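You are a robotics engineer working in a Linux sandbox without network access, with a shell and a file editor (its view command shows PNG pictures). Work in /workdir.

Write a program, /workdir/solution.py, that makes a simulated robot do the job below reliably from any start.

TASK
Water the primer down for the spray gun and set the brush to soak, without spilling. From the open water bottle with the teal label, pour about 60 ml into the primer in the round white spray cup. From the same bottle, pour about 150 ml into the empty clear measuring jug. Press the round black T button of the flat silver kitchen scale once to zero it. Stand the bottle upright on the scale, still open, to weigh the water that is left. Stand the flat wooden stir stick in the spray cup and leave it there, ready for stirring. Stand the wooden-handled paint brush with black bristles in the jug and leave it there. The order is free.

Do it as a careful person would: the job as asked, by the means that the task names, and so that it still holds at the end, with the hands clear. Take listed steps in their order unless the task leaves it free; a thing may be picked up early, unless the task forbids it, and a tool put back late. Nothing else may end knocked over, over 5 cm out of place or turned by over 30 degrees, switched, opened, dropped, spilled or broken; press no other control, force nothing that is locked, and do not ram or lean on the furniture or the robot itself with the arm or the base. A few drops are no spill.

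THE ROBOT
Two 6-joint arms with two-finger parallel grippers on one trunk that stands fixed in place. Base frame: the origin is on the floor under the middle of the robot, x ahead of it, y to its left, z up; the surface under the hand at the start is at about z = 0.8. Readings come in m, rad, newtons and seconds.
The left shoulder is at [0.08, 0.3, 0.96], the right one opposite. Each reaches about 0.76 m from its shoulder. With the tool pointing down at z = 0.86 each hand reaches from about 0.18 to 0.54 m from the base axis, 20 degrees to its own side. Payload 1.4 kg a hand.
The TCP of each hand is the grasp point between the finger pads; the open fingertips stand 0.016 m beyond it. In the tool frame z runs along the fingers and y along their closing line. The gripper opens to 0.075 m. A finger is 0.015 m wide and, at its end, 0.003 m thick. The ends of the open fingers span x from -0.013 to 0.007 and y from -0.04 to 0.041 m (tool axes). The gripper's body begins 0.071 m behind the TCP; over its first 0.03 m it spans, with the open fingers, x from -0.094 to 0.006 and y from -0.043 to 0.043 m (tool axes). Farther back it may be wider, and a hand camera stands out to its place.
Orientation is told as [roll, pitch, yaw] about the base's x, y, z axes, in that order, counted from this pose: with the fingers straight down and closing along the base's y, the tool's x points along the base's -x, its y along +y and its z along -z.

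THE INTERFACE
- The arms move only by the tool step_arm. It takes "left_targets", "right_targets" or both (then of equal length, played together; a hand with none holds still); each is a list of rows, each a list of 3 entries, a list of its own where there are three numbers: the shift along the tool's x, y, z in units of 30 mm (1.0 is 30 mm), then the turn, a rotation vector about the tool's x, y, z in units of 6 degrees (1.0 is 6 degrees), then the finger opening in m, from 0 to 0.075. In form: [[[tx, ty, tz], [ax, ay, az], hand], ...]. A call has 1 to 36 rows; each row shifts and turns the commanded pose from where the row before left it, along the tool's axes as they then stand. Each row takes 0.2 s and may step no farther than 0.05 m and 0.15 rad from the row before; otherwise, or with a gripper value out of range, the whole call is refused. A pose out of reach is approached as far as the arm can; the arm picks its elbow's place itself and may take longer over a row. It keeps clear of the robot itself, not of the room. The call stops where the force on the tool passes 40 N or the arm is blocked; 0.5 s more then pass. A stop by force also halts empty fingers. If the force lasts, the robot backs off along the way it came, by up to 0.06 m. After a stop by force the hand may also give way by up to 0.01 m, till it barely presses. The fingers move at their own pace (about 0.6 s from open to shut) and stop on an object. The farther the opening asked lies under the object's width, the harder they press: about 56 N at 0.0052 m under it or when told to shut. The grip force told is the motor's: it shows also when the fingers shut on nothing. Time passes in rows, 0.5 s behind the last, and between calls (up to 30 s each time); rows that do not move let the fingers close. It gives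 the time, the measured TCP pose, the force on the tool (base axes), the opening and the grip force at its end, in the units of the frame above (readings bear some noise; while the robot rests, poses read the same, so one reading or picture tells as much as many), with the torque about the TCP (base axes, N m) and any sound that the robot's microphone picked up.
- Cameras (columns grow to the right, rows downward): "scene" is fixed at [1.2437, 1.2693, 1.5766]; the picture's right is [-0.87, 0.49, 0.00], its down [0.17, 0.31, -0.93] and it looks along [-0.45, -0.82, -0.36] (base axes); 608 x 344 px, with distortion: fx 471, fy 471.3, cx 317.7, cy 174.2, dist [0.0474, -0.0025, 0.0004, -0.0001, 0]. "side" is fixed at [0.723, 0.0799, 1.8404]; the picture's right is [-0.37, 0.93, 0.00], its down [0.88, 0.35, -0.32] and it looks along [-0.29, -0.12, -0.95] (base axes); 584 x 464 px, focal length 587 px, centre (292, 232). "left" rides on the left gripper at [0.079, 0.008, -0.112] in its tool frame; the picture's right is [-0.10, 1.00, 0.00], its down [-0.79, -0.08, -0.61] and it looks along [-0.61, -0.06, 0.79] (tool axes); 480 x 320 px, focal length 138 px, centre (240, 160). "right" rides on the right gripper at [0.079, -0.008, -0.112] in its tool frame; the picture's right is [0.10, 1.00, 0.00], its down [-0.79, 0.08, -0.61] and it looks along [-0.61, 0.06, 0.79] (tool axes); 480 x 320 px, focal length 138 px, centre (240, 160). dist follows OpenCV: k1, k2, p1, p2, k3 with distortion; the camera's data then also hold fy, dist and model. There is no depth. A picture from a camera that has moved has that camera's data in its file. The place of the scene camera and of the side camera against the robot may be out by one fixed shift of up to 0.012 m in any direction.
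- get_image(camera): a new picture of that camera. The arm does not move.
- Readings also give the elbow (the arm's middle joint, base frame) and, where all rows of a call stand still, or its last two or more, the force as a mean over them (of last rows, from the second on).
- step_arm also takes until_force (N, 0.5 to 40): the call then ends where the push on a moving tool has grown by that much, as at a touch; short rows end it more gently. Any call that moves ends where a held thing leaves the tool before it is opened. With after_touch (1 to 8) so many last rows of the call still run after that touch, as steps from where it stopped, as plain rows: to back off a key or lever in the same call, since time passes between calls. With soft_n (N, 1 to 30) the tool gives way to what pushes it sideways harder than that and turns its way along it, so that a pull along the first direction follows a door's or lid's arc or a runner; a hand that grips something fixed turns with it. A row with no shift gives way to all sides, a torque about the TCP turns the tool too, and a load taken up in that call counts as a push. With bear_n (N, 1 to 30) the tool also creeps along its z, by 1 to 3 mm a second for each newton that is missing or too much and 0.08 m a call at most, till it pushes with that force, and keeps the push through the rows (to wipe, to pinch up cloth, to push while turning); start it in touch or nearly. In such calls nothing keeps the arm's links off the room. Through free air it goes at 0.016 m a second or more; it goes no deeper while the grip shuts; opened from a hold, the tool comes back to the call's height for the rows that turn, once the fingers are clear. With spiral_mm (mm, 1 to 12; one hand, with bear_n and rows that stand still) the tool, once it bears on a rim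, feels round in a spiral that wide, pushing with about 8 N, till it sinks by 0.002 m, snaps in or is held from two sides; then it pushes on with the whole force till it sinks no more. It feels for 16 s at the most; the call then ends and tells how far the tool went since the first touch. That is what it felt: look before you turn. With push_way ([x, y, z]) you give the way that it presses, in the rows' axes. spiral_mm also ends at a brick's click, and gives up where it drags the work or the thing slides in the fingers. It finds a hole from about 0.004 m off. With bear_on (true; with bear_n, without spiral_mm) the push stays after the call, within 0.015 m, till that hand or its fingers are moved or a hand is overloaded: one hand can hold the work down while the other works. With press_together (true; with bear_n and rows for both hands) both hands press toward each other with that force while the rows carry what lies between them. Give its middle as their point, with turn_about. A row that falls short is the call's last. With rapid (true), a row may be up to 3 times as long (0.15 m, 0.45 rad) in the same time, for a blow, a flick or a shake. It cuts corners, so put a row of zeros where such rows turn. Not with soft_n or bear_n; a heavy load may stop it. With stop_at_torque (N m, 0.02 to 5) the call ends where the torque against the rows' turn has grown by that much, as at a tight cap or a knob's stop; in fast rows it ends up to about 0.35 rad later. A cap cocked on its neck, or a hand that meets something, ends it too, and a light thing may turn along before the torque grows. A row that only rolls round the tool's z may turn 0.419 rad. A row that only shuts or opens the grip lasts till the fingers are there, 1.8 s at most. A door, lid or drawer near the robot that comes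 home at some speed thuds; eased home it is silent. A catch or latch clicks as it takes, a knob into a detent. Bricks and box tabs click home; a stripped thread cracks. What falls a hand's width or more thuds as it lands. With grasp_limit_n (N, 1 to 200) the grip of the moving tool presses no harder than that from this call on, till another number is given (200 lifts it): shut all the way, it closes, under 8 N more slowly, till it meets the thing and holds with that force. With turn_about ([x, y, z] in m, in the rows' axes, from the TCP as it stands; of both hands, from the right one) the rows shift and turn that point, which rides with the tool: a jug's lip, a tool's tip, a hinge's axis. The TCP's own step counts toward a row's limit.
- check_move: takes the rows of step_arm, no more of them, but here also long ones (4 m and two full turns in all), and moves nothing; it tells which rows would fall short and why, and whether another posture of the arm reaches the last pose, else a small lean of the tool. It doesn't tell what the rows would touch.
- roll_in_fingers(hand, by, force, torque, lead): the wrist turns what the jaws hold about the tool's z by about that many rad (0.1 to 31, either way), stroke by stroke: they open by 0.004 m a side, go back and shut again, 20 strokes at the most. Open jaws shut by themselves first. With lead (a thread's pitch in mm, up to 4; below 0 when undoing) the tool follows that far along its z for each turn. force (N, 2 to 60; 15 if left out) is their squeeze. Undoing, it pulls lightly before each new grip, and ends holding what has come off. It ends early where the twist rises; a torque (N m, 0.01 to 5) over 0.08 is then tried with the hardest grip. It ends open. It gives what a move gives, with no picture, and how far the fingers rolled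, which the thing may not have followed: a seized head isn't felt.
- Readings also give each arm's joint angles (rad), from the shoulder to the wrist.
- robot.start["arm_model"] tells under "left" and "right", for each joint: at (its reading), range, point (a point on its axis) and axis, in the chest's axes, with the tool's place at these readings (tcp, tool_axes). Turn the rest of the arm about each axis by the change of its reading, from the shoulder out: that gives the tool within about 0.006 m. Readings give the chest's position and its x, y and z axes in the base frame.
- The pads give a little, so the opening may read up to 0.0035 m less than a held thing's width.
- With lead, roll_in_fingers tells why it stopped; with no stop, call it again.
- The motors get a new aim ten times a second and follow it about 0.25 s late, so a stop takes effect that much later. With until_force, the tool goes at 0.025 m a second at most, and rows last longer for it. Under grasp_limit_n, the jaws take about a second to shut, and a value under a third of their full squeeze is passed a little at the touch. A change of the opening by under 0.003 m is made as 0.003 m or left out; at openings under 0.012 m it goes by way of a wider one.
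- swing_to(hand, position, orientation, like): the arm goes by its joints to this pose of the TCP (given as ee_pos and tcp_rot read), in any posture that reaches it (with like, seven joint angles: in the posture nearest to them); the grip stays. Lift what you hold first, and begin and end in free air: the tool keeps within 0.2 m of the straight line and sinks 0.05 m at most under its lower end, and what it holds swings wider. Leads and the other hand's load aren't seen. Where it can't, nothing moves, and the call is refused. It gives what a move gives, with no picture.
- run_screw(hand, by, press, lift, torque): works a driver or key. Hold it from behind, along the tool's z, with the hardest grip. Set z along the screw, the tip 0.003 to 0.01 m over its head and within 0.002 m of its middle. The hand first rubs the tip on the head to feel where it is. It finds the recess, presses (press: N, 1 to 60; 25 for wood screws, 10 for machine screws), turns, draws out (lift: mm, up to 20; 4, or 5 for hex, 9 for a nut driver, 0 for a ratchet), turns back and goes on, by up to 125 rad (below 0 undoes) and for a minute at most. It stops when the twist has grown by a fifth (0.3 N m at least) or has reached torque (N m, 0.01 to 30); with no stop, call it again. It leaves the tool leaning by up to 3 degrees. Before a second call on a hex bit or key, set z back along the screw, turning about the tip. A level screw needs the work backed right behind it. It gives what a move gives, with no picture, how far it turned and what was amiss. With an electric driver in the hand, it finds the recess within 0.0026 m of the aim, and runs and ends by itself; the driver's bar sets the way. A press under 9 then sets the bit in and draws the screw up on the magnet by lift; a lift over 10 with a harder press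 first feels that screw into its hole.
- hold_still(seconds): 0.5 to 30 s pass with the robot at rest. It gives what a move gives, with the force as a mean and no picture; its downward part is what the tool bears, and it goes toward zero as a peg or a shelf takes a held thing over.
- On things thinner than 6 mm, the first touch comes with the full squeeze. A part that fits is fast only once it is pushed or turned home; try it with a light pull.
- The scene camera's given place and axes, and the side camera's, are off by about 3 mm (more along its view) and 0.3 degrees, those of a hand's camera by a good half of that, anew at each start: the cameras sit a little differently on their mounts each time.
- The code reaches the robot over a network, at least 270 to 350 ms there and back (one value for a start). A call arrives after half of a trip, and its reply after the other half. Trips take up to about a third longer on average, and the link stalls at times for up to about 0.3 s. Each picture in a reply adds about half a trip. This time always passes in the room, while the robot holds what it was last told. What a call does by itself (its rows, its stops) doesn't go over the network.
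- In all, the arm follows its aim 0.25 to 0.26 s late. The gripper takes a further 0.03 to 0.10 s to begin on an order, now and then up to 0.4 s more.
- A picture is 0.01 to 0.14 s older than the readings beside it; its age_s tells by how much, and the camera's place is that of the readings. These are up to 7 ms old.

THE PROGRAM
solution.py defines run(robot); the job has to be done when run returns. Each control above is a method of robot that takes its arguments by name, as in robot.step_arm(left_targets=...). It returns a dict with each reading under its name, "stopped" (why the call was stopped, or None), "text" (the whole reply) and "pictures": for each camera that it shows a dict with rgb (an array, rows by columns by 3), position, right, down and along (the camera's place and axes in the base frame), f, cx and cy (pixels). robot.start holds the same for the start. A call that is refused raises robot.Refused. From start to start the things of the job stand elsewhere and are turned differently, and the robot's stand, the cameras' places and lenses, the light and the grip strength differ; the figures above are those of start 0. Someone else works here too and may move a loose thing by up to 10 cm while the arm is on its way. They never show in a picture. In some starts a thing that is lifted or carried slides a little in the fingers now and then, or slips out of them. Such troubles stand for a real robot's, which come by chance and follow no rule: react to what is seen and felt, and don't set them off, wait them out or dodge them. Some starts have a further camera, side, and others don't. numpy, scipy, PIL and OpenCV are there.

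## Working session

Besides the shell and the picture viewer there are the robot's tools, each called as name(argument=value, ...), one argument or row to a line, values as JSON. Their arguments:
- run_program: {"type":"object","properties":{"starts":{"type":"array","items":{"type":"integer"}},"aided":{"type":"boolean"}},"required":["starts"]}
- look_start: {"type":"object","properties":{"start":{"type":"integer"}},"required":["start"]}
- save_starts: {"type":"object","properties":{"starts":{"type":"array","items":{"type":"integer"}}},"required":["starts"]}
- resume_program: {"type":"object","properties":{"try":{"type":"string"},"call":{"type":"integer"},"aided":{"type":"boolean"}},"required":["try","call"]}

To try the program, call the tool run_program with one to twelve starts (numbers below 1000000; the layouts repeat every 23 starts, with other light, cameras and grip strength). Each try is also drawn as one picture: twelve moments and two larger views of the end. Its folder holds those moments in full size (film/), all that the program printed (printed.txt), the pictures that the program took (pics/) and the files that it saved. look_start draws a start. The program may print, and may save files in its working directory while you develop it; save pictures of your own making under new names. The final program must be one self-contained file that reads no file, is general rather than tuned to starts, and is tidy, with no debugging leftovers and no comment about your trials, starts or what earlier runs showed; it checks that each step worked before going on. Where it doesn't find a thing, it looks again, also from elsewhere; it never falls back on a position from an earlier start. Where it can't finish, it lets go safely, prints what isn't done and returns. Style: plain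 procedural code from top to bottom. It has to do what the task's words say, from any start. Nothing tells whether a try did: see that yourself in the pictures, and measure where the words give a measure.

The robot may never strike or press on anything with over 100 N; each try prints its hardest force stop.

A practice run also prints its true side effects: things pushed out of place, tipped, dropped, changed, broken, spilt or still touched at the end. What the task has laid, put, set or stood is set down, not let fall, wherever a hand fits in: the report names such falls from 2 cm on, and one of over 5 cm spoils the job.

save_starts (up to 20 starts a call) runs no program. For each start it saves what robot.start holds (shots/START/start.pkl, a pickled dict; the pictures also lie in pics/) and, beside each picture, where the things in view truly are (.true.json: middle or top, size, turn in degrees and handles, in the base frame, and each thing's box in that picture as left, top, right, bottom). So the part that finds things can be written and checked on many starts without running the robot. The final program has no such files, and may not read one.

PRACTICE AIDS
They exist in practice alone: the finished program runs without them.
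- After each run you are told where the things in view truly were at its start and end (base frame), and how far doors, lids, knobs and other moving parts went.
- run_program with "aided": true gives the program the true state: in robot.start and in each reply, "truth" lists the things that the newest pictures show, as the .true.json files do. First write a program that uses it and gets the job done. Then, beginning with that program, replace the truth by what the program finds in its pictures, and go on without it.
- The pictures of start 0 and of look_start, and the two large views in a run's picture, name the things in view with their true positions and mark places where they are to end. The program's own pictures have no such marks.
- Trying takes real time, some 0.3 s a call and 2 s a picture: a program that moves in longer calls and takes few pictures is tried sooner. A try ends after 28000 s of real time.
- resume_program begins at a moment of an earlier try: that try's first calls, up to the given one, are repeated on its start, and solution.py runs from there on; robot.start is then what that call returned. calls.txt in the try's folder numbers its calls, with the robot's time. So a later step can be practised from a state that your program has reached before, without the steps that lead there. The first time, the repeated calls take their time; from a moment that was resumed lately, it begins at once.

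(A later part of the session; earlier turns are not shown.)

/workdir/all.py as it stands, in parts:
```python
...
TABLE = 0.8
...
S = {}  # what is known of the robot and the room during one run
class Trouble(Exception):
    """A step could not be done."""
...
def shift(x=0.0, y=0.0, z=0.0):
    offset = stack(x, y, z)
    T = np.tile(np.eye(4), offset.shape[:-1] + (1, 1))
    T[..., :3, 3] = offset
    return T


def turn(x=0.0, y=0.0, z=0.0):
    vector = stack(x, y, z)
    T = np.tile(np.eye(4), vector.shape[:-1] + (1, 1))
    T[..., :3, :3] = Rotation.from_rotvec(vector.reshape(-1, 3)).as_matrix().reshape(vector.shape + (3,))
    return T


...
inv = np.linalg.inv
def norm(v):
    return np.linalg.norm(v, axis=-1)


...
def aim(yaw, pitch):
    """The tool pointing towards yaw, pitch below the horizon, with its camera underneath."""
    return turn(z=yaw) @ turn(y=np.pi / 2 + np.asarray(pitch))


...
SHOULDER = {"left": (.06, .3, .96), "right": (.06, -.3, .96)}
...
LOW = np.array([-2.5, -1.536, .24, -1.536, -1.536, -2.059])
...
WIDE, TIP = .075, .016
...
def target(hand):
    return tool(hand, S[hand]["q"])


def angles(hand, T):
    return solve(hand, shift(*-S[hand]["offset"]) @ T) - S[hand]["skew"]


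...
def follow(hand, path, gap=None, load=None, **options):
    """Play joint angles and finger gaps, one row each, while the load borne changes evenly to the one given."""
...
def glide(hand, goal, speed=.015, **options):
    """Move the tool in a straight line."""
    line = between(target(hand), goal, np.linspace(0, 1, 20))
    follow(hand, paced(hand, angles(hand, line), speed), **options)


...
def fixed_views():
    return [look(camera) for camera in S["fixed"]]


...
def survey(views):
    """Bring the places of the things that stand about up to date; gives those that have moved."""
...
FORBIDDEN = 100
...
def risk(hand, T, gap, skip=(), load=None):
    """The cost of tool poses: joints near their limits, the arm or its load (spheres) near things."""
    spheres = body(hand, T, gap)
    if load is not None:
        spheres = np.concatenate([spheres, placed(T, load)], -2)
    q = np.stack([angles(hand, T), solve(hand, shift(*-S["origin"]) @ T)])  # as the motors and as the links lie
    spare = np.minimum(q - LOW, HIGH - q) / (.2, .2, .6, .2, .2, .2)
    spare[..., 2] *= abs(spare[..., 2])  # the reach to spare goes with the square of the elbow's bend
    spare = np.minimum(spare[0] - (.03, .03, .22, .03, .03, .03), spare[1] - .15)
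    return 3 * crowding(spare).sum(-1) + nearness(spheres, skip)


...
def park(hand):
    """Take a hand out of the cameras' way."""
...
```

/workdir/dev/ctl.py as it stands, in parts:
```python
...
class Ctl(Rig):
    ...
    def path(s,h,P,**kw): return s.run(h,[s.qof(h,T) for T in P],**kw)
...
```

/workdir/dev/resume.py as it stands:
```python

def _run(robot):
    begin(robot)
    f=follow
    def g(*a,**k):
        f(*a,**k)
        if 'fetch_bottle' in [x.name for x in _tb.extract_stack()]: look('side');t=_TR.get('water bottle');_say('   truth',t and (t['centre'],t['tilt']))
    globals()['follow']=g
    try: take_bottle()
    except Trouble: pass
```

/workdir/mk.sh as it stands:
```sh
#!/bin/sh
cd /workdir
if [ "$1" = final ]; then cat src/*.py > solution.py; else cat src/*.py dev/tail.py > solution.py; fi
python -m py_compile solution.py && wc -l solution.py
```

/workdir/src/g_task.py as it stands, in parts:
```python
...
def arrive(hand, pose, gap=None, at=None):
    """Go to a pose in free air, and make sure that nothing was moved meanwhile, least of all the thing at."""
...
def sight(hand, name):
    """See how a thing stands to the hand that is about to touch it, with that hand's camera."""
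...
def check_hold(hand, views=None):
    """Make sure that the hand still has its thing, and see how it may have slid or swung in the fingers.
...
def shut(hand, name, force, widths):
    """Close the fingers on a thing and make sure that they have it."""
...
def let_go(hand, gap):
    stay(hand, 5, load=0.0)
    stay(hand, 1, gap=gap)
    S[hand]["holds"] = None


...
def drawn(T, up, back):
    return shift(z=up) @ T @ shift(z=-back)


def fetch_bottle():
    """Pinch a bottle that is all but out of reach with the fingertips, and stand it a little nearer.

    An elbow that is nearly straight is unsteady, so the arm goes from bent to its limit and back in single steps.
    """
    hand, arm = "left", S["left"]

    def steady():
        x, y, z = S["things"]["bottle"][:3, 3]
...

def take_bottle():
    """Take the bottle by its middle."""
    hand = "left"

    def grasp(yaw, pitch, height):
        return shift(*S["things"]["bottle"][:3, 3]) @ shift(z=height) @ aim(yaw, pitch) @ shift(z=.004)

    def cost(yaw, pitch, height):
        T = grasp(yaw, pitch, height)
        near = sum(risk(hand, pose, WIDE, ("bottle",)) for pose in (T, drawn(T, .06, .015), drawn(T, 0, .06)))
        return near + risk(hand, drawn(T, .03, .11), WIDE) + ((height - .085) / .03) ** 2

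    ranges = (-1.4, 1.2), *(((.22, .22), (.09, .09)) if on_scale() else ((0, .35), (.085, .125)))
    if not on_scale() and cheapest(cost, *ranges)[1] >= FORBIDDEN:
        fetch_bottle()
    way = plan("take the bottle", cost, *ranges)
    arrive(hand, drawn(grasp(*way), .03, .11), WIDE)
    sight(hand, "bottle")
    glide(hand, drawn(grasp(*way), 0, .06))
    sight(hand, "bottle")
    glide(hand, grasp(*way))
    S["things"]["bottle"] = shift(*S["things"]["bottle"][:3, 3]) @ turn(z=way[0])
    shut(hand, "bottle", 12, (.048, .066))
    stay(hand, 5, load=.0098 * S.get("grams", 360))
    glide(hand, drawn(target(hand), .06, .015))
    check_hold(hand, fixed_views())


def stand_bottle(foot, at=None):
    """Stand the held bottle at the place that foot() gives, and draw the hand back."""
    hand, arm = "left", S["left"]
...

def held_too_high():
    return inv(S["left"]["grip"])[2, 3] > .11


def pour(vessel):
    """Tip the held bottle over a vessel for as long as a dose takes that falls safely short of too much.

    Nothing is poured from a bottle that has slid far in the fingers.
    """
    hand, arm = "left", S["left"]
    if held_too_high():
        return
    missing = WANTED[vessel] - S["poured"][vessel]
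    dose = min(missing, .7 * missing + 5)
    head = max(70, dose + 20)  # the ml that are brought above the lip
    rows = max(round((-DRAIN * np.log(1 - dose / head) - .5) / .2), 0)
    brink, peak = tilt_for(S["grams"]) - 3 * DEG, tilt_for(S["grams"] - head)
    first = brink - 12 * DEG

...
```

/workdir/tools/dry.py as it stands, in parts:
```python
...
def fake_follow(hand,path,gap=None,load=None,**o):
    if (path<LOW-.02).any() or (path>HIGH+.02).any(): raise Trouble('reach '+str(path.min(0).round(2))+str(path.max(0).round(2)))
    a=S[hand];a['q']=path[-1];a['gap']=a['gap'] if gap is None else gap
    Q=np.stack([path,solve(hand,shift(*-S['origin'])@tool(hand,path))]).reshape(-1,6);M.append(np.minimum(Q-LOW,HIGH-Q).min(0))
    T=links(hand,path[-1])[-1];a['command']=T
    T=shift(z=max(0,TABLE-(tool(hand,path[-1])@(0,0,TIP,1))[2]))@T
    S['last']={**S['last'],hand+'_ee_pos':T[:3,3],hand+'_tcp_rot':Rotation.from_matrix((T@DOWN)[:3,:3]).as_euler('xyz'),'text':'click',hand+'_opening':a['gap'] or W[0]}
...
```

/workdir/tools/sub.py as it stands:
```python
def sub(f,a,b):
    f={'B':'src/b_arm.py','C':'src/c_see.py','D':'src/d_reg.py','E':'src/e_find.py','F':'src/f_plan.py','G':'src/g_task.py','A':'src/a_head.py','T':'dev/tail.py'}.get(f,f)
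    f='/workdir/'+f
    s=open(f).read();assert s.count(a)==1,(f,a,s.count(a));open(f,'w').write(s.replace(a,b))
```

```bash
cd /workdir; for s in 13 36 2313; do echo == $s; sed -n '/> fetch/,/TROUBLE\|> park/p' runs/036_start$s/out.txt | sed 's/^ *//' | grep -v '^plan\|^survey\|^fit\|out of reach' | tail -n +8 | awk '/^truth/{printf " %s\n",$0;next}{printf "%s",substr($0,1,100)}' | sed 's/at \[[^]]*\] //; s/\[[^]]*\] op/op/; s/F \[.*truth//' | head -8; echo; done
```

```text
== 13
l #18 n=1 err [ -4  -2 -40] op 0.0601 0.9  ([0.821, 0.172, 0.9], 0)
0.0576 [0.164, 1.599, 0.0, 0.25, -0.36, 1.564, -0.03][0.819, 0.172, 0.9]l #22 n=4 err [-3 -2 35] op 0.0547 10.1  ([0.787, 0.178, 0.9], 1)
l #24 n=1 err [ -5  -2 -11] op 0.0547 9.7  ([0.792, 0.177, 0.901], 2)
l #26 n=3 err [ -5  -2 -11] op 0.0547 9.8  ([0.792, 0.177, 0.901], 2)
l #28 n=14 err [-2 -2 -1] op 0.0547 10.4  ([0.77, 0.18, 0.913], 1)
l #30 n=8 err [-3 -3  7] op 0.0547 9.8  ([0.77, 0.18, 0.906], 1)
l #32 n=5 err [-3 -2 -1] op 0.0547 10.3  ([0.769, 0.18, 0.9], 0)
l #34 n=1 err [-3 -2 -1] op 0.0749 0.0  ([0.769, 0.18, 0.9], 0)

== 36
l #18 n=1 err [ 0  2 10] op 0.0553 6.3  ([0.821, 0.17, 0.9], 0)
0.0545 [0.171, 1.564, 0.0, 0.265, -0.346, 1.597, -0.026][0.81, 0.172, 0.902]l #22 n=4 err [-1  1 44] op 0.0516 9.3  ([0.787, 0.176, 0.903], 16)
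l #24 n=1 err [ 0  2 38] op 0.0515 8.9  ([0.799, 0.174, 0.903], 9)
l #26 n=3 err [-1  2  2] op 0.0516 9.0  ([0.8, 0.174, 0.902], 9)
l #28 n=14 err [1 1 2] op 0.0515 8.6  ([0.776, 0.178, 0.903], 8)
l #30 n=8 err [ 1  2 15] op 0.0515 9.2  ([0.776, 0.178, 0.903], 7)
l #32 n=5 err [ 1  2 13] op 0.0515 8.9  ([0.776, 0.178, 0.902], 7)
l #34 n=1 err [ 1  1 11] op 0.075 0.1  ([0.79, 0.176, 0.9], 0)

== 2313
l #18 n=1 err [ -1  -1 -12] op 0.062 0.1  ([0.822, 0.17, 0.9], 0)
0.0546 [0.173, 1.6, 0.0, 0.246, -0.312, 1.587, -0.033][0.826, 0.169, 0.9]l #22 n=4 err [  0  -1 -13] op 0.0549 8.6  ([0.794, 0.174, 0.9], 1)
l #24 n=1 err [  0  -1 -13] op 0.0549 8.8  ([0.794, 0.174, 0.9], 1)
l #26 n=3 err [  0  -1 -13] op 0.0549 8.3  ([0.794, 0.174, 0.9], 1)
l #28 n=14 err [-2 -1 -1] op 0.0549 9.1  ([0.765, 0.179, 0.914], 1)
l #30 n=8 err [-2 -1  8] op 0.0549 8.9  ([0.765, 0.179, 0.909], 2)
l #32 n=5 err [-3 -1 -3] op 0.0549 9.0  ([0.764, 0.179, 0.9], 1)
l #34 n=1 err [-3 -1  0] op 0.0747 0.1  ([0.765, 0.179, 0.9], 0)
```

```bash
cd /workdir; for s in 36 2313; do echo == $s; tail -n 14 runs/036_start$s/out.txt | sed 's/^ *//; s/ F \[.*//' | cut -c1-140; done
```

```text
== 36
l #50 n=1 at [0.79  0.171 0.927] err [ 2  1 22] [-0.4 -3.1  0. ] op 0.0517 7.5
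l #51 n=3 at [0.79  0.171 0.927] err [ 1  0 -5] [ 0.  -1.2 -0. ] op 0.0504 9.7
l #52 n=5 at [0.79  0.171 0.927] err [ 3 -1 69] [-1.3 -9.2  0. ] op 0.0506 10.8
l #53 n=9 at [0.775 0.174 0.988] err [ -1   1 -23] [0.7 2.2 0. ] op 0.0504 10.3
fit bottle side54+scene55 q=0.48 w=189 moved [ -7  -2 -15] [ 0.  -4.7 -0. ] | vs truth [-3 -8  6] tilt 1.2/4
fit bottle side54+scene55 q=0.49 w=193 moved [ -7  -3 -28] [ 0.  -6.4 -0. ] | vs truth [-2 -8  5] tilt 2.9/4
fit bottle side54+scene55 q=0.49 w=202 moved [ 1 -1  0] [ 0.  -0.2 -0. ] | vs truth [-1 -9  5] tilt 3.1/4
fit bottle side54+scene55 q=0.49 w=199 moved [-5 -3 -4] [ 0.  -6.7 -0. ] | vs truth [-1 -8  5] tilt 3.2/4
fit bottle side54+scene55 q=0.49 w=201 moved [0 0 0] [-0.  0.  0.] | vs truth [-1 -8  5] tilt 3.2/4
fit bottle side54+scene55 q=0.25 w=173 moved [ -6  -2 -15] [ 0.  -4.9 -0. ] | vs truth [ 1 -8 42] tilt 1.5/4
fit bottle side54+scene55 q=0.26 w=187 moved [ 1  2 -1] [ 0.  -2.5 -0. ] | vs truth [ 3 -6 41] tilt 4.0/4
fit bottle side54+scene55 q=0.48 w=202 moved [-4 -3 20] [ 0.  -6.6 -0. ] | vs truth [-1 -8  5] tilt 3.1/4
fit bottle side54+scene55 q=0.49 w=201 moved [0 0 0] [ 0.  -0.2 -0. ] | vs truth [-1 -8  5] tilt 3.3/4
END {'jug': 0, 'cup': 0} None t 106.9 real 282 calls 58
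== 2313
l #51 n=3 at [0.766 0.183 0.91 ] err [0 0 0] [ 0.2  0.3 -0.3] op 0.0546 8.9
l #52 n=5 at [0.766 0.183 0.91 ] err [ 1 -1  2] [ 0.2 -0.3 -0.3] op 0.0546 8.2
l #53 n=9 at [0.752 0.185 0.974] err [ -2   0 -11] [ 0.5  1.3 -0.2] op 0.0555 1.4
fit bottle side54+scene55 q=0.30 w=181 moved [ -8   4 -15] [-0.  -1.2  0. ] | vs truth [-1  4 39] tilt 0.3/0
fit bottle side54+scene55 q=0.30 w=182 moved [ -7   4 -14] [-0.  0. -0.] | vs truth [-1  4 40] tilt 1.1/0
fit bottle side54+scene55 q=0.23 w=180 moved [-8  2  5] [-0.  -1.1 -0. ] | vs truth [-1  3 70] tilt 0.2/0
fit bottle side54+scene55 q=0.20 w=170 moved [-2  1 -4] [ 0.  -2.8 -0. ] | vs truth [-4  4 67] tilt 2.8/0
fit bottle side54+scene55 q=0.30 w=182 moved [-9  3 -5] [ 0.  -1.8 -0. ] | vs truth [-3  4 37] tilt 0.8/0
fit bottle side54+scene55 q=0.28 w=163 moved [-1  0 -1] [ 0.  -2.3 -0. ] | vs truth [-4  4 36] tilt 3.0/0
fit bottle side54+scene55 q=0.25 w=189 moved [-8  3  0] [-0.  -0.5 -0. ] | vs truth [-1  3 90] tilt 0.6/0
fit bottle side54+scene55 q=0.25 w=187 moved [-1  0 -1] [-0.  0.  0.] | vs truth [-2  3 89] tilt 0.6/0
fit bottle side54+scene55 q=0.58 w=159 moved [ -9   3 -19] [ 0.  -1.7  0. ] | vs truth [-3  3 -2] tilt 0.6/0
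fit bottle side54+scene55 q=0.58 w=156 moved [ 0  0 -1] [ 0.  -0.3  0. ] | vs truth [-4  3 -2] tilt 0.9/0
END {'jug': 0, 'cup': 0} None t 105.3 real 238 calls 58
```

```bash
cd /workdir && python - <<'E'
import sys
sys.path.insert(0,'tools')
from sub import sub
s=open('src/g_task.py').read()
a=s.index('def fetch_bottle');b=s.index('def take_bottle')
new='''def held_at():
    """How far above its foot the bottle is held."""
    return inv(S["left"]["grip"])[2, 3]


def set_down(level):
    """Stand the held bottle straight below, on what is at that level, and let go."""
    hand, arm = "left", S["left"]
    x, y, z = (target(hand) @ arm["grip"])[:3, 3]
    glide(hand, shift(z=level - z - .004) @ target(hand), .005)
    let_go(hand, WIDE)
    S["things"]["bottle"] = shift(x, y, level)


def fetch_bottle():
    """Pinch a bottle that is all but out of reach with the fingertips, and stand it a little nearer."""
    hand, arm = "left", S["left"]

    def farthest():
        x, y, z = S["things"]["bottle"][:3, 3]
        yaw = np.arctan2(y - SHOULDER[hand][1], x - SHOULDER[hand][0])
        poses = shift(x, y, z + .14) @ turn(z=yaw) @ shift(x=-np.arange(0, .1, .001)) @ aim(0, -.12)
        return poses[np.argmax(angles(hand, poses)[:, 2] > .7)]

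    if risk(hand, drawn(farthest(), .01, .04), WIDE, ("bottle",)) >= FORBIDDEN:
        raise Trouble("no room to fetch the bottle")
    arrive(hand, drawn(farthest(), .03, .09), WIDE)
    sight(hand, "bottle")
    grasp, weight = farthest(), .0098 * S.get("grams", 360)
    glide(hand, drawn(grasp, .005, .03))
    glide(hand, grasp, .006)
    if norm((grasp - S["things"]["bottle"])[:2, 3]) > .005:
        # A nearly straight elbow is unsteady, so the arm goes to its very limit and back in single steps.
        straight = arm["q"] + (arm["q"][2] - LOW[2]) * np.array([0, .5, -1, .5, 0, 0])
        arm["command"] = arm["command"] @ shift(z=-.008)
        follow(hand, straight[None], 0, grasp_limit_n=2)  # gentle fingers are slow, and arrive after the arm
        arm["load"] = weight
        follow(hand, np.tile(angles(hand, drawn(grasp, .004, .004)), (4, 1)), grasp_limit_n=12)
        S["things"]["bottle"] = shift(*target(hand)[:2, 3], TABLE)
    shut(hand, "bottle", 12, (.04, .066))
    glide(hand, drawn(grasp, .015, .04), .004, load=weight)
    set_down(TABLE)
    glide(hand, drawn(grasp, .03, .12))
    park(hand)
    survey(fixed_views())


'''
open('src/g_task.py','w').write(s[:a]+new+s[b:])
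sub('G','''def held_too_high():
    return inv(S["left"]["grip"])[2, 3] > .11


''','')
s=open('src/g_task.py').read().replace('if held_too_high():','if held_at() > .11:');open('src/g_task.py','w').write(s)
sub('G','''    glide(hand, drawn(target(hand), .06, .015))
    check_hold(hand, fixed_views())
''','''    glide(hand, drawn(target(hand), .06, .015))
    check_hold(hand, fixed_views())
    if held_at() > .142:
        set_down(S["things"]["bottle"][2, 3])
        raise Trouble("the fingers have slid up to the bottle's shoulder")
''')
sub('F','''    spare = np.minimum(spare[0] - (.03''','''    spare[0, ..., 2] -= np.maximum(.7 * (spare[1] - spare[0])[..., 2] - .22, 0)  # where the two differ, it is unsteady
    spare = np.minimum(spare[0] - (.03''')
sub('G','''((0, .35), (.085, .125))''','''((-.05, .35), (.085, .125))''')
E
./mk.sh; cd tools; sed -i 's/    def hold_still(s,\*\*k): return S\[.last.\]//' dry.py; sed -i "s/a\['gap'\]=a\['gap'\] if gap is None else gap/a['gap']=a['gap'] if gap is None else np.ravel(gap)[-1]/" dry.py; (python dry.py 13 36 6 29 0 1 2 3 4 5 7 8 > /tmp/a.txt 2>&1 &) ; python dry.py 9 10 11 12 14 15 16 17 18 19 20 21 22 > /tmp/b.txt 2>&1; sleep 20; cat /tmp/a.txt /tmp/b.txt | cut -c1-230 | sed 's/zero_scal:[0-9.]* //; s/ mv[0-9]\[[^]]*\]//g; s/min \[[^]]*\]//'
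```

```text
1570 solution.py
13 13 travel:1.9 take_bott:760.6 stand_bot:0.1 pour:4.9 hold:[0.2 9.3 0.6] pick:0.0 stand_in:0.4 move:[1.1]   bot[-0.156  0.05   0.124] 23s
36 13 travel:1.8 take_bott:781.8 stand_bot:0.1 pour:5.0 hold:[0.2 9.3 0.6] pick:0.0 stand_in:0.3 move:[1.1]   bot[-0.187  0.033  0.125] 22s
6 6 travel:1.7 take_bott:11.5 stand_bot:0.2 pour:4.9 hold:[ 2.6 23.2  2.1] pick:1.6 stand_in:1.8 move:[1.7]   bot[-0.797  0.12   0.125] 22s
29 6 travel:1.3 take_bott:10.2 stand_bot:0.2 pour:4.9 hold:[ 2.6 22.1  1.6] pick:1.6 stand_in:1.4 move:[1.6]   bot[-0.813  0.12   0.125] 21s
0 0 travel:1.6 take_bott:0.4 stand_bot:0.0 pour:4.9 hold:[ 9.2  0.1 12.7  0.4] move:[5.3 1.3] pick:1.6 stand_in:0.2   mv2[ 0.03  0.02  0.21 -1.07  0. 
1 1 travel:1.8 take_bott:0.4 stand_bot:0.2 pour:4.9 hold:[  0.  986.    0.3] pick:0.2 stand_in:0.0 move:[1.]   21s
2 2 travel:1.6 take_bott:0.5 stand_bot:0.2 pour:4.9 hold:[   0.  1212.8    0.2] pick:0.5 stand_in:0.0 move:[0.4]   21s
3 3 travel:1.7 take_bott:0.5 stand_bot:0.1 pour:4.9 hold:[ 0.  27.3  0.3] pick:1.5 stand_in:0.1 move:[0.8]   21s
4 4 travel:1.7 take_bott:0.5 stand_bot:0.3 pour:4.9 hold:[ 3.5 37.5  0.5] pick:0.5 stand_in:0.2 move:[0.5]   21s
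5 5 travel:1.4 take_bott:1.5 stand_bot:0.1 pour:4.9 hold:[  0.  985.9   0.3] pick:0.2 stand_in:0.0 move:[1.2]   bot[-0.192  0.231  0.115] 23s
7 7 travel:2.1 take_bott:0.3 stand_bot:0.1 pour:4.9 hold:[0.  5.5 0.4] pick:0.3 stand_in:0.1 move:[0.1]   20s
8 8 travel:2.3 take_bott:0.0 stand_bot:0.0 pour:4.9 hold:[0.  5.9 0.7] pick:0.1 stand_in:0.4 move:[0.2]   20s
9 9 travel:1.2 take_bott:0.5 stand_bot:0.2 pour:4.9 hold:[  2.7 976.2   0.2] pick:2.3 stand_in:0.0 move:[0.5]   22s
10 10 travel:1.7 take_bott:0.4 stand_bot:0.2 pour:4.9 hold:[  0.  981.7   0.2] pick:0.3 stand_in:0.0 move:[0.8]   21s
11 11 travel:0.9 take_bott:0.4 stand_bot:0.2 pour:4.9 hold:[   1.1 1065.3    0.4] pick:0.2 stand_in:0.1 move:[0.9]   20s
12 12 travel:0.9 take_bott:1.5 stand_bot:0.2 pour:4.9 hold:[ 2.8 12.7  0.4] pick:2.3 stand_in:0.2 move:[0.4]   bot[-0.192  0.183  0.111] 21s
14 14 travel:1.0 take_bott:0.5 stand_bot:0.3 pour:4.9 hold:[  7.  986.4   0.3] move:[35.9  1.2] pick:4.1 stand_in:0.1   mv2[ 0.03 -0.24  0.21 -1.    0
15 15 travel:1.0 take_bott:0.5 stand_bot:0.2 pour:4.9 hold:[ 2.7 13.6  0.3] pick:2.3 stand_in:0.1 move:[0.4]   21s
16 16 travel:0.8 take_bott:0.6 stand_bot:0.2 pour:4.9 hold:[   2.7 1278.7    0.2] pick:2.3 stand_in:0.0 move:[0.6]   bot[-0.131  0.249  0.102] 21s
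17 17 travel:2.3 take_bott:0.2 stand_bot:0.0 pour:4.9 hold:[ 0.  15.9  0.3] pick:1.5 stand_in:0.1 move:[0.1]   19s
18 18 travel:1.3 take_bott:0.7 stand_bot:0.4 pour:4.9 hold:[ 1.2 12.9  2. ] pick:0.2 stand_in:1.9 move:[0.9]   bot[-0.053  0.333  0.104] 19s
19 19 travel:1.8 take_bott:4.3 stand_bot:0.1 pour:4.9 hold:[  0.  986.4   0.7] pick:0.4 stand_in:0.4 move:[1.3]   bot[-0.73   0.1    0.125] 22s
20 20 travel:1.9 take_bott:4.8 stand_bot:0.1 pour:4.9 hold:[ 0.  39.1  0.2] pick:1.2 stand_in:0.0 move:[6.7]   bot[-0.528  0.323  0.125] 22s
21 21 travel:1.1 take_bott:0.4 stand_bot:0.4 pour:4.9 hold:[674.3   0.1 985.3   0.2] move:[0.5 0.7] pick:1.5 stand_in:0.0   mv2[ 0.03 -0.23  0.21 -0.7
22 22 travel:1.1 take_bott:2.6 stand_bot:0.0 pour:5.4 hold:[ 2.3 29.5  1.1] pick:0.7 stand_in:0.9 move:[2.]   bot[-0.326  0.148  0.124] 22s
```

```bash
cd /workdir && rm dev/resume.py && ls dev && ./mk.sh && cp -r src /tmp/src_v1
```

```text
__pycache__
cam.py
ctl.py
exp_dip.py
kin.py
reg.py
tail.py
1570 solution.py
```

run_program(
  starts=[4613,4636,4600,4602,4603,4604,4605,4611,4612,4614,4615,4616],
)

```text
start 4613: the program ran to its end; ended at 722 s after 281 calls; force stops 0; side effects: none; picture: runs/037_start4613/film.png
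truly, at the start (base frame, m): kitchen scale tare button middle [0.454, 0.175, 0.819], slid to -0.0 (shut 0.0, open 0.002); water bottle middle [0.822, 0.172, 0.9], turned -114.0 degrees; spray cup middle [0.506, 0.047, 0.859], turned -87.0 degrees; measuring jug middle [0.599, -0.135, 0.873], turned -158.0 degrees; kitchen scale pan top [0.558, 0.23, 0.818], turned -90.0 degrees; stir stick middle [0.371, 0.025, 0.802], turned -86.0 degrees; paint brush middle [0.419, -0.265, 0.808], turned -180.0 degrees; water bottle cap middle [0.41, 0.27, 0.805], turned -90.0 degrees; kitchen scale middle [0.54, 0.23, 0.809], turned -90.0 degrees
truly, at the end (base frame, m): kitchen scale tare button middle [0.454, 0.175, 0.819], slid to -0.0 (shut 0.0, open 0.002); water bottle middle [0.562, 0.233, 0.917], turned -160.0 degrees; spray cup middle [0.506, 0.047, 0.859], turned -87.0 degrees; measuring jug middle [0.601, -0.135, 0.873], turned -158.0 degrees; kitchen scale pan top [0.558, 0.23, 0.818], turned -90.0 degrees; stir stick middle [0.531, 0.076, 0.931], turned -129.0 degrees; paint brush middle [0.65, -0.114, 0.906], turned -161.0 degrees; water bottle cap middle [0.41, 0.27, 0.805], turned -90.0 degrees; kitchen scale middle [0.54, 0.23, 0.809], turned -90.0 degrees
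truly, parts that move: kitchen scale tare button slides from 0 (shut) to 2 (open) mm: -0 at the start, -0 to 2 on the way, -0 at the end
Mishap: the fingers missed the bottle
Mishap: the fingers missed the bottle
Mishap: the arm was stopped: stopped in row 1 (left hand): the arm was blocked; the commanded pose is now the measured one
Mishap: the arm was stopped: stopped in row 1 (left hand): the arm was blocked; the commanded pose is now the measured one
Mishap: the fingers missed the bottle
Mishap: the arm was stopped: stopped in row 1 (left hand): the arm was blocked; the commanded pose is now the measured one
Mishap: the fingers missed the bottle
Mishap: the fingers missed the bottle
Not done: pouring and weighing the water
Mishap: the bottle is not where it was
Mishap: the arm was stopped: stopped in row 1 (left hand): the arm was blocked; the commanded pose is now the measured one
Mishap: the fingers have slid up to the bottle's shoulder
By the scale, the jug got 0 ml and the cup 0 ml.

start 4636: the program ran to its end; ended at 733 s after 285 calls; force stops 0; side effects: none; picture: runs/037_start4636/film.png
truly, at the start (base frame, m): kitchen scale tare button middle [0.454, 0.175, 0.819], slid to -0.0 (shut 0.0, open 0.002); water bottle middle [0.822, 0.172, 0.9], turned -114.0 degrees; spray cup middle [0.506, 0.047, 0.859], turned -87.0 degrees; measuring jug middle [0.599, -0.135, 0.873], turned -158.0 degrees; kitchen scale pan top [0.558, 0.23, 0.818], turned -90.0 degrees; stir stick middle [0.371, 0.025, 0.802], turned -86.0 degrees; paint brush middle [0.419, -0.265, 0.808], turned -180.0 degrees; water bottle cap middle [0.41, 0.27, 0.805], turned -90.0 degrees; kitchen scale middle [0.54, 0.23, 0.809], turned -90.0 degrees
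truly, at the end (base frame, m): kitchen scale tare button middle [0.454, 0.175, 0.819], slid to -0.0 (shut 0.0, open 0.002); water bottle middle [0.563, 0.232, 0.918], turned -146.0 degrees; spray cup middle [0.506, 0.047, 0.859], turned -87.0 degrees; measuring jug middle [0.6, -0.135, 0.873], turned -158.0 degrees; kitchen scale pan top [0.558, 0.23, 0.818], turned -90.0 degrees; stir stick middle [0.55, 0.04, 0.937], turned 171.0 degrees; paint brush middle [0.632, -0.119, 0.899], turned -151.0 degrees; water bottle cap middle [0.41, 0.27, 0.805], turned -90.0 degrees; kitchen scale middle [0.54, 0.23, 0.809], turned -90.0 degrees
truly, parts that move: kitchen scale tare button slides from 0 (shut) to 2 (open) mm: -0 at the start, -0 to 1.9 on the way, -0 at the end
By the scale, the jug got 151 ml and the cup 58 ml.

start 4600: the program ran to its end; ended at 635 s after 237 calls; force stops 0; side effects: none; picture: runs/037_start4600/film.png
truly, at the start (base frame, m): kitchen scale tare button middle [0.454, 0.125, 0.819], slid to -0.0 (shut 0.0, open 0.002); water bottle middle [0.704, 0.036, 0.9], turned -119.0 degrees; spray cup middle [0.532, 0.006, 0.859], turned -175.0 degrees; measuring jug middle [0.599, -0.176, 0.873], turned 6.0 degrees; kitchen scale pan top [0.558, 0.18, 0.818], turned -90.0 degrees; stir stick middle [0.42, -0.02, 0.802], turned -90.0 degrees; paint brush middle [0.419, -0.315, 0.808], turned -180.0 degrees; water bottle cap middle [0.41, 0.22, 0.805], turned -90.0 degrees; kitchen scale middle [0.54, 0.18, 0.809], turned -90.0 degrees
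truly, at the end (base frame, m): kitchen scale tare button middle [0.454, 0.125, 0.819], slid to -0.0 (shut 0.0, open 0.002); water bottle middle [0.563, 0.179, 0.918], turned -141.0 degrees; spray cup middle [0.532, 0.006, 0.859], turned -175.0 degrees; measuring jug middle [0.599, -0.177, 0.873], turned 6.0 degrees; kitchen scale pan top [0.558, 0.18, 0.818], turned -90.0 degrees; stir stick middle [0.56, 0.016, 0.956], turned 169.0 degrees; paint brush middle [0.605, -0.168, 0.901], turned -166.0 degrees; water bottle cap middle [0.41, 0.22, 0.805], turned -90.0 degrees; kitchen scale middle [0.54, 0.18, 0.809], turned -90.0 degrees
truly, parts that move: kitchen scale tare button slides from 0 (shut) to 2 (open) mm: -0 at the start, -0 to 2 on the way, -0 at the end
By the scale, the jug got 146 ml and the cup 58 ml.

start 4602: the program ran to its end; ended at 743 s after 289 calls; force stops 0; side effects: none; picture: runs/037_start4602/film.png
truly, at the start (base frame, m): kitchen scale tare button middle [0.404, 0.225, 0.819], slid to -0.0 (shut 0.0, open 0.002); water bottle middle [0.766, 0.191, 0.9], turned -144.0 degrees; spray cup middle [0.473, 0.073, 0.859], turned -71.0 degrees; measuring jug middle [0.56, -0.134, 0.873], turned 85.0 degrees; kitchen scale pan top [0.508, 0.28, 0.818], turned -90.0 degrees; stir stick middle [0.33, 0.058, 0.802], turned 93.0 degrees; paint brush middle [0.369, -0.215, 0.808], turned -180.0 degrees; water bottle cap middle [0.36, 0.32, 0.805], turned -90.0 degrees; kitchen scale middle [0.49, 0.28, 0.809], turned -90.0 degrees
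truly, at the end (base frame, m): kitchen scale tare button middle [0.404, 0.225, 0.819], slid to -0.0 (shut 0.0, open 0.002); water bottle middle [0.515, 0.279, 0.918], turned -87.0 degrees; spray cup middle [0.473, 0.073, 0.859], turned -71.0 degrees; measuring jug middle [0.564, -0.134, 0.873], turned 82.0 degrees; kitchen scale pan top [0.508, 0.28, 0.818], turned -90.0 degrees; stir stick middle [0.516, 0.083, 0.936], turned -168.0 degrees; paint brush middle [0.582, -0.143, 0.901], turned -159.0 degrees; water bottle cap middle [0.36, 0.32, 0.805], turned -90.0 degrees; kitchen scale middle [0.49, 0.28, 0.809], turned -90.0 degrees
truly, parts that move: kitchen scale tare button slides from 0 (shut) to 2 (open) mm: -0 at the start, -0 to 2 on the way, -0 at the end
By the scale, the jug got 149 ml and the cup 58 ml.

start 4603: the program ran to its end; ended at 623 s after 239 calls; force stops 0; side effects: none; picture: runs/037_start4603/film.png
truly, at the start (base frame, m): kitchen scale tare button middle [0.404, 0.175, 0.819], slid to -0.0 (shut 0.0, open 0.002); water bottle middle [0.697, 0.063, 0.9], turned 111.0 degrees; spray cup middle [0.543, 0.034, 0.86], turned -18.0 degrees; measuring jug middle [0.568, -0.154, 0.873], turned 2.0 degrees; kitchen scale pan top [0.508, 0.23, 0.818], turned -90.0 degrees; stir stick middle [0.37, 0.03, 0.802], turned -90.0 degrees; paint brush middle [0.369, -0.265, 0.808], turned -180.0 degrees; water bottle cap middle [0.36, 0.27, 0.805], turned -90.0 degrees; kitchen scale middle [0.49, 0.23, 0.809], turned -90.0 degrees
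truly, at the end (base frame, m): kitchen scale tare button middle [0.404, 0.175, 0.819], slid to -0.0 (shut 0.0, open 0.002); water bottle middle [0.509, 0.227, 0.918], turned 162.0 degrees; spray cup middle [0.543, 0.034, 0.86], turned -18.0 degrees; measuring jug middle [0.569, -0.154, 0.873], turned 2.0 degrees; kitchen scale pan top [0.508, 0.23, 0.818], turned -90.0 degrees; stir stick middle [0.587, 0.032, 0.936], turned 176.0 degrees; paint brush middle [0.569, -0.141, 0.9], turned -137.0 degrees; water bottle cap middle [0.36, 0.27, 0.805], turned -90.0 degrees; kitchen scale middle [0.49, 0.23, 0.809], turned -90.0 degrees
truly, parts that move: kitchen scale tare button slides from 0 (shut) to 2 (open) mm: -0 at the start, -0 to 2 on the way, -0 at the end
By the scale, the jug got 153 ml and the cup 59 ml.

start 4604: the program ran to its end; ended at 700 s after 261 calls; force stops 0; side effects: none; picture: runs/037_start4604/film.png
truly, at the start (base frame, m): kitchen scale tare button middle [0.404, 0.175, 0.819], slid to -0.0 (shut 0.0, open 0.002); water bottle middle [0.701, 0.051, 0.9], turned -78.0 degrees; spray cup middle [0.539, 0.014, 0.86], turned -108.0 degrees; measuring jug middle [0.532, -0.161, 0.873], turned -179.0 degrees; kitchen scale pan top [0.508, 0.23, 0.818], turned -90.0 degrees; stir stick middle [0.396, -0.037, 0.802], turned 98.0 degrees; paint brush middle [0.369, -0.265, 0.808], turned -180.0 degrees; water bottle cap middle [0.36, 0.27, 0.805], turned -90.0 degrees; kitchen scale middle [0.49, 0.23, 0.809], turned -90.0 degrees
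truly, at the end (base frame, m): kitchen scale tare button middle [0.404, 0.175, 0.819], slid to -0.0 (shut 0.0, open 0.002); water bottle middle [0.505, 0.243, 0.918], turned 119.0 degrees; spray cup middle [0.539, 0.014, 0.86], turned -108.0 degrees; measuring jug middle [0.534, -0.16, 0.873], turned -179.0 degrees; kitchen scale pan top [0.508, 0.23, 0.818], turned -90.0 degrees; stir stick middle [0.584, 0.016, 0.937], turned -177.0 degrees; paint brush middle [0.559, -0.143, 0.9], turned -122.0 degrees; water bottle cap middle [0.36, 0.27, 0.805], turned -90.0 degrees; kitchen scale middle [0.49, 0.23, 0.809], turned -90.0 degrees
truly, parts that move: kitchen scale tare button slides from 0 (shut) to 2 (open) mm: -0 at the start, -0 to 2 on the way, -0 at the end
By the scale, the jug got 143 ml and the cup 62 ml.

start 4605: the program ran to its end; ended at 688 s after 246 calls; force stops 0; side effects: none; picture: runs/037_start4605/film.png
truly, at the start (base frame, m): kitchen scale tare button middle [0.454, 0.175, 0.819], slid to -0.0 (shut 0.0, open 0.002); water bottle middle [0.778, 0.157, 0.9], turned -77.0 degrees; spray cup middle [0.611, 0.016, 0.86], turned -119.0 degrees; measuring jug middle [0.57, -0.175, 0.872], turned -90.0 degrees; kitchen scale pan top [0.558, 0.23, 0.818], turned -90.0 degrees; stir stick middle [0.383, -0.032, 0.802], turned -86.0 degrees; paint brush middle [0.419, -0.265, 0.808], turned -180.0 degrees; water bottle cap middle [0.41, 0.27, 0.805], turned -90.0 degrees; kitchen scale middle [0.54, 0.23, 0.809], turned -90.0 degrees
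truly, at the end (base frame, m): kitchen scale tare button middle [0.454, 0.175, 0.819], slid to -0.0 (shut 0.0, open 0.002); water bottle middle [0.564, 0.232, 0.918], turned -24.0 degrees; spray cup middle [0.611, 0.016, 0.86], turned -119.0 degrees; measuring jug middle [0.571, -0.174, 0.872], turned -90.0 degrees; kitchen scale pan top [0.558, 0.23, 0.818], turned -90.0 degrees; stir stick middle [0.648, -0.001, 0.934], turned 157.0 degrees; paint brush middle [0.584, -0.144, 0.9], turned -137.0 degrees; water bottle cap middle [0.41, 0.27, 0.805], turned -90.0 degrees; kitchen scale middle [0.54, 0.23, 0.809], turned -90.0 degrees
truly, parts that move: kitchen scale tare button slides from 0 (shut) to 2 (open) mm: -0 at the start, -0 to 2 on the way, -0 at the end
Mishap: the brush is not where it was
By the scale, the jug got 144 ml and the cup 58 ml.

start 4611: the program ran to its end; ended at 699 s after 268 calls; force stops 0; side effects: none; picture: runs/037_start4611/film.png
truly, at the start (base frame, m): kitchen scale tare button middle [0.454, 0.225, 0.819], slid to -0.0 (shut 0.0, open 0.002); water bottle middle [0.727, 0.216, 0.9], turned -3.0 degrees; spray cup middle [0.557, 0.075, 0.859], turned 57.0 degrees; measuring jug middle [0.565, -0.114, 0.873], turned 179.0 degrees; kitchen scale pan top [0.558, 0.28, 0.818], turned -90.0 degrees; stir stick middle [0.386, 0.119, 0.802], turned -85.0 degrees; paint brush middle [0.419, -0.215, 0.808], turned -180.0 degrees; water bottle cap middle [0.41, 0.32, 0.805], turned -90.0 degrees; kitchen scale middle [0.54, 0.28, 0.809], turned -90.0 degrees
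truly, at the end (base frame, m): kitchen scale tare button middle [0.454, 0.225, 0.819], slid to -0.0 (shut 0.0, open 0.002); water bottle middle [0.558, 0.286, 0.918], turned -37.0 degrees; spray cup middle [0.557, 0.075, 0.859], turned 57.0 degrees; measuring jug middle [0.566, -0.114, 0.873], turned 179.0 degrees; kitchen scale pan top [0.558, 0.28, 0.818], turned -90.0 degrees; stir stick middle [0.599, 0.089, 0.936], turned -160.0 degrees; paint brush middle [0.597, -0.101, 0.9], turned -138.0 degrees; water bottle cap middle [0.41, 0.32, 0.805], turned -90.0 degrees; kitchen scale middle [0.54, 0.28, 0.809], turned -90.0 degrees
truly, parts that move: kitchen scale tare button slides from 0 (shut) to 2 (open) mm: -0 at the start, -0 to 1.8 on the way, -0 at the end
Mishap: the stick is not where it was
By the scale, the jug got 150 ml and the cup 62 ml.

start 4612: the program ran to its end; ended at 614 s after 235 calls; force stops 0; side effects: none; picture: runs/037_start4612/film.png
truly, at the start (base frame, m): kitchen scale tare button middle [0.404, 0.225, 0.819], slid to -0.0 (shut 0.0, open 0.002); water bottle middle [0.768, 0.149, 0.9], turned 100.0 degrees; spray cup middle [0.498, 0.09, 0.859], turned 22.0 degrees; measuring jug middle [0.574, -0.109, 0.873], turned 180.0 degrees; kitchen scale pan top [0.508, 0.28, 0.818], turned -90.0 degrees; stir stick middle [0.37, 0.08, 0.802], turned -90.0 degrees; paint brush middle [0.369, -0.215, 0.808], turned -180.0 degrees; water bottle cap middle [0.36, 0.32, 0.805], turned -90.0 degrees; kitchen scale middle [0.49, 0.28, 0.809], turned -90.0 degrees
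truly, at the end (base frame, m): kitchen scale tare button middle [0.404, 0.225, 0.819], slid to -0.0 (shut 0.0, open 0.002); water bottle middle [0.512, 0.284, 0.918], turned 142.0 degrees; spray cup middle [0.498, 0.09, 0.859], turned 22.0 degrees; measuring jug middle [0.573, -0.106, 0.873], turned 180.0 degrees; kitchen scale pan top [0.508, 0.28, 0.818], turned -90.0 degrees; stir stick middle [0.517, 0.049, 0.936], turned 118.0 degrees; paint brush middle [0.61, -0.102, 0.9], turned -163.0 degrees; water bottle cap middle [0.36, 0.32, 0.805], turned -90.0 degrees; kitchen scale middle [0.49, 0.28, 0.809], turned -90.0 degrees
truly, parts that move: kitchen scale tare button slides from 0 (shut) to 2 (open) mm: -0 at the start, -0 to 2 on the way, -0 at the end
By the scale, the jug got 143 ml and the cup 57 ml.

start 4614: the program ran to its end; ended at 710 s after 278 calls; force stops 0; side effects: none; picture: runs/037_start4614/film.png
truly, at the start (base frame, m): kitchen scale tare button middle [0.454, 0.175, 0.819], slid to -0.0 (shut 0.0, open 0.002); water bottle middle [0.718, 0.087, 0.9], turned -149.0 degrees; spray cup middle [0.522, 0.024, 0.859], turned -9.0 degrees; measuring jug middle [0.57, -0.175, 0.872], turned -90.0 degrees; kitchen scale pan top [0.558, 0.23, 0.818], turned -90.0 degrees; stir stick middle [0.42, 0.03, 0.802], turned -90.0 degrees; paint brush middle [0.419, -0.265, 0.808], turned -180.0 degrees; water bottle cap middle [0.41, 0.27, 0.805], turned -90.0 degrees; kitchen scale middle [0.54, 0.23, 0.809], turned -90.0 degrees
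truly, at the end (base frame, m): kitchen scale tare button middle [0.454, 0.175, 0.819], slid to -0.0 (shut 0.0, open 0.002); water bottle middle [0.559, 0.234, 0.918], turned -166.0 degrees; spray cup middle [0.522, 0.024, 0.859], turned -9.0 degrees; measuring jug middle [0.57, -0.174, 0.872], turned -90.0 degrees; kitchen scale pan top [0.558, 0.23, 0.818], turned -90.0 degrees; stir stick middle [0.562, 0.008, 0.936], turned 159.0 degrees; paint brush middle [0.582, -0.141, 0.901], turned -132.0 degrees; water bottle cap middle [0.41, 0.27, 0.805], turned -90.0 degrees; kitchen scale middle [0.54, 0.23, 0.809], turned -90.0 degrees
truly, parts that move: kitchen scale tare button slides from 0 (shut) to 2 (open) mm: -0 at the start, -0 to 2 on the way, -0 at the end
Mishap: the brush is not where it was
By the scale, the jug got 147 ml and the cup 66 ml.

start 4615: the program ran to its end; ended at 818 s after 292 calls; force stops 0; side effects: none; picture: runs/037_start4615/film.png
truly, at the start (base frame, m): kitchen scale tare button middle [0.404, 0.225, 0.819], slid to -0.0 (shut 0.0, open 0.002); water bottle middle [0.739, 0.205, 0.9], turned -9.0 degrees; spray cup middle [0.571, 0.085, 0.86], turned 14.0 degrees; measuring jug middle [0.548, -0.082, 0.873], turned -10.0 degrees; kitchen scale pan top [0.508, 0.28, 0.818], turned -90.0 degrees; stir stick middle [0.37, 0.08, 0.802], turned -90.0 degrees; paint brush middle [0.369, -0.215, 0.808], turned -180.0 degrees; water bottle cap middle [0.36, 0.32, 0.805], turned -90.0 degrees; kitchen scale middle [0.49, 0.28, 0.809], turned -90.0 degrees
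truly, at the end (base frame, m): kitchen scale tare button middle [0.404, 0.225, 0.819], slid to -0.0 (shut 0.0, open 0.002); water bottle middle [0.506, 0.286, 0.918], turned 62.0 degrees; spray cup middle [0.571, 0.085, 0.86], turned 14.0 degrees; measuring jug middle [0.549, -0.081, 0.873], turned -10.0 degrees; kitchen scale pan top [0.508, 0.28, 0.818], turned -90.0 degrees; stir stick middle [0.354, 0.082, 0.802], turned -90.0 degrees; paint brush middle [0.554, -0.073, 0.9], turned -160.0 degrees; water bottle cap middle [0.36, 0.32, 0.805], turned -90.0 degrees; kitchen scale middle [0.49, 0.28, 0.809], turned -90.0 degrees
truly, parts that move: kitchen scale tare button slides from 0 (shut) to 2 (open) mm: -0 at the start, -0 to 2 on the way, -0 at the end
Mishap: the cup is not where it was
Mishap: the cup is not where it was
Mishap: the cup is not where it was
Mishap: the cup is not where it was
Mishap: the cup is not where it was
Mishap: the cup is not where it was
Mishap: the cup is not where it was
Mishap: the cup is not where it was
Not done: standing the stick in the cup
By the scale, the jug got 148 ml and the cup 55 ml.

start 4616: the program ran to its end; ended at 636 s after 239 calls; force stops 0; side effects: none; picture: runs/037_start4616/film.png
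truly, at the start (base frame, m): kitchen scale tare button middle [0.404, 0.225, 0.819], slid to -0.0 (shut 0.0, open 0.002); water bottle middle [0.788, 0.203, 0.9], turned -49.0 degrees; spray cup middle [0.562, 0.072, 0.86], turned 12.0 degrees; measuring jug middle [0.562, -0.193, 0.873], turned 90.0 degrees; kitchen scale pan top [0.508, 0.28, 0.818], turned -90.0 degrees; stir stick middle [0.37, 0.08, 0.802], turned -90.0 degrees; paint brush middle [0.369, -0.215, 0.808], turned -180.0 degrees; water bottle cap middle [0.36, 0.32, 0.805], turned -90.0 degrees; kitchen scale middle [0.49, 0.28, 0.809], turned -90.0 degrees
truly, at the end (base frame, m): kitchen scale tare button middle [0.404, 0.225, 0.819], slid to -0.0 (shut 0.0, open 0.002); water bottle middle [0.515, 0.282, 0.918], turned -15.0 degrees; spray cup middle [0.562, 0.072, 0.86], turned 12.0 degrees; measuring jug middle [0.563, -0.193, 0.873], turned 90.0 degrees; kitchen scale pan top [0.508, 0.28, 0.818], turned -90.0 degrees; stir stick middle [0.584, 0.034, 0.936], turned 120.0 degrees; paint brush middle [0.582, -0.199, 0.9], turned -156.0 degrees; water bottle cap middle [0.36, 0.32, 0.805], turned -90.0 degrees; kitchen scale middle [0.49, 0.28, 0.809], turned -90.0 degrees
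truly, parts that move: kitchen scale tare button slides from 0 (shut) to 2 (open) mm: -0 at the start, -0 to 2 on the way, -0 at the end
By the scale, the jug got 143 ml and the cup 61 ml.
```

```bash
cd /workdir; grep -n 'survey\|TROUBLE\|^ *> \(stand_in\|pick\|recover\|put_back\|lay\)' runs/037_start4615/out.txt | tail -42 | head -22 | cut -c1-150; for s in 4605 4611 4614; do echo == $s; grep -B3 -m1 TROUBLE runs/037_start$s/out.txt | cut -c1-150; done
```

```text
384: survey sca 0.66/93 bot 0.49/144 cup 0.37/34 jug 0.55/135 bru 0.61/139 
385: TROUBLE the cup is not where it was
386:> recover #184 t=499.4 real=1492
393: survey sca 0.65/93>0.65 bot 0.47/144>0.47 cup 0.56/59>0.56 jug 0.57/135>0.57 bru 0.61/139>0.61 
394:> stand_in stick cup #188 t=510.9 real=1519
398: survey sca 0.67/93 bot 0.48/144 cup 0.37/35 jug 0.56/135 bru 0.61/139 
399: TROUBLE the cup is not where it was
400:> recover #192 t=528.5 real=1544
407: survey sca 0.64/93>0.64 bot 0.47/144>0.47 cup 0.56/59>0.56 jug 0.54/135>0.54 bru 0.61/139>0.61 
408:> stand_in stick cup #196 t=539.7 real=1574
412: survey sca 0.66/93 bot 0.48/144 cup 0.35/35 jug 0.56/135 bru 0.61/139 
413: TROUBLE the cup is not where it was
414:> recover #200 t=557.7 real=1603
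421: survey sca 0.66/93>0.66 bot 0.47/144>0.47 cup 0.56/59>0.56 jug 0.55/135>0.55 bru 0.61/139>0.61 
422:> stand_in stick cup #204 t=569.2 real=1635
426: survey sca 0.66/93 bot 0.48/144 cup 0.36/35 jug 0.56/135 bru 0.60/139 
427: TROUBLE the cup is not where it was
428:> recover #208 t=587.9 real=1662
435: survey sca 0.65/93>0.65 bot 0.48/144>0.48 cup 0.56/59>0.56 jug 0.55/135>0.55 bru 0.61/139>0.61 
436:> stand_in stick cup #212 t=599.2 real=1693
440: survey sca 0.66/93 bot 0.48/144 cup 0.37/35 jug 0.56/135 bru 0.61/139 
441: TROUBLE the cup is not where it was
== 4605
  > pick right brush #189 t=545.9 real=1573
     r #189 n=14 at [ 0.384 -0.259  0.874] err [-1  0 -3] [-0.4  0.2 -0.1] op 0.068 0.1 F [-3.2, -1.7, 1.7]
   survey sca 0.60/125 bot 0.58/244 cup 0.51/134 jug 0.36/179 bru 0.16/74>0.42 ['brush']
   TROUBLE the brush is not where it was
== 4611
     l #162 n=6 at [0.375 0.232 0.841] err [ 0  0 -2] [-0.1  0.1  0.1] op 0.045 0.1 F [0.6, 1.2, 1.8]
   cal left None [ 0 -4 -1] [-0.1 -1.1 -1. ] q=0.24
   fit stick left163 q=0.14 w=59 moved [-4  1  0] [0.  0.  0.6]
   TROUBLE the stick is not where it was
== 4614
     r #237 n=6 at [ 0.454 -0.308  0.84 ] err [ 0  0 -2] [ 0.1 -0.1 -0.1] op 0.0444 0.0 F [7.7, -2.3, -0.5]
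   cal right None [17  4 -6] [ 2.1 -1.1 -0.5] q=0.51
   fit brush right238 q=0.16 w=61 moved [1 1 0] [0. 0. 1.]
   TROUBLE the brush is not where it was
```

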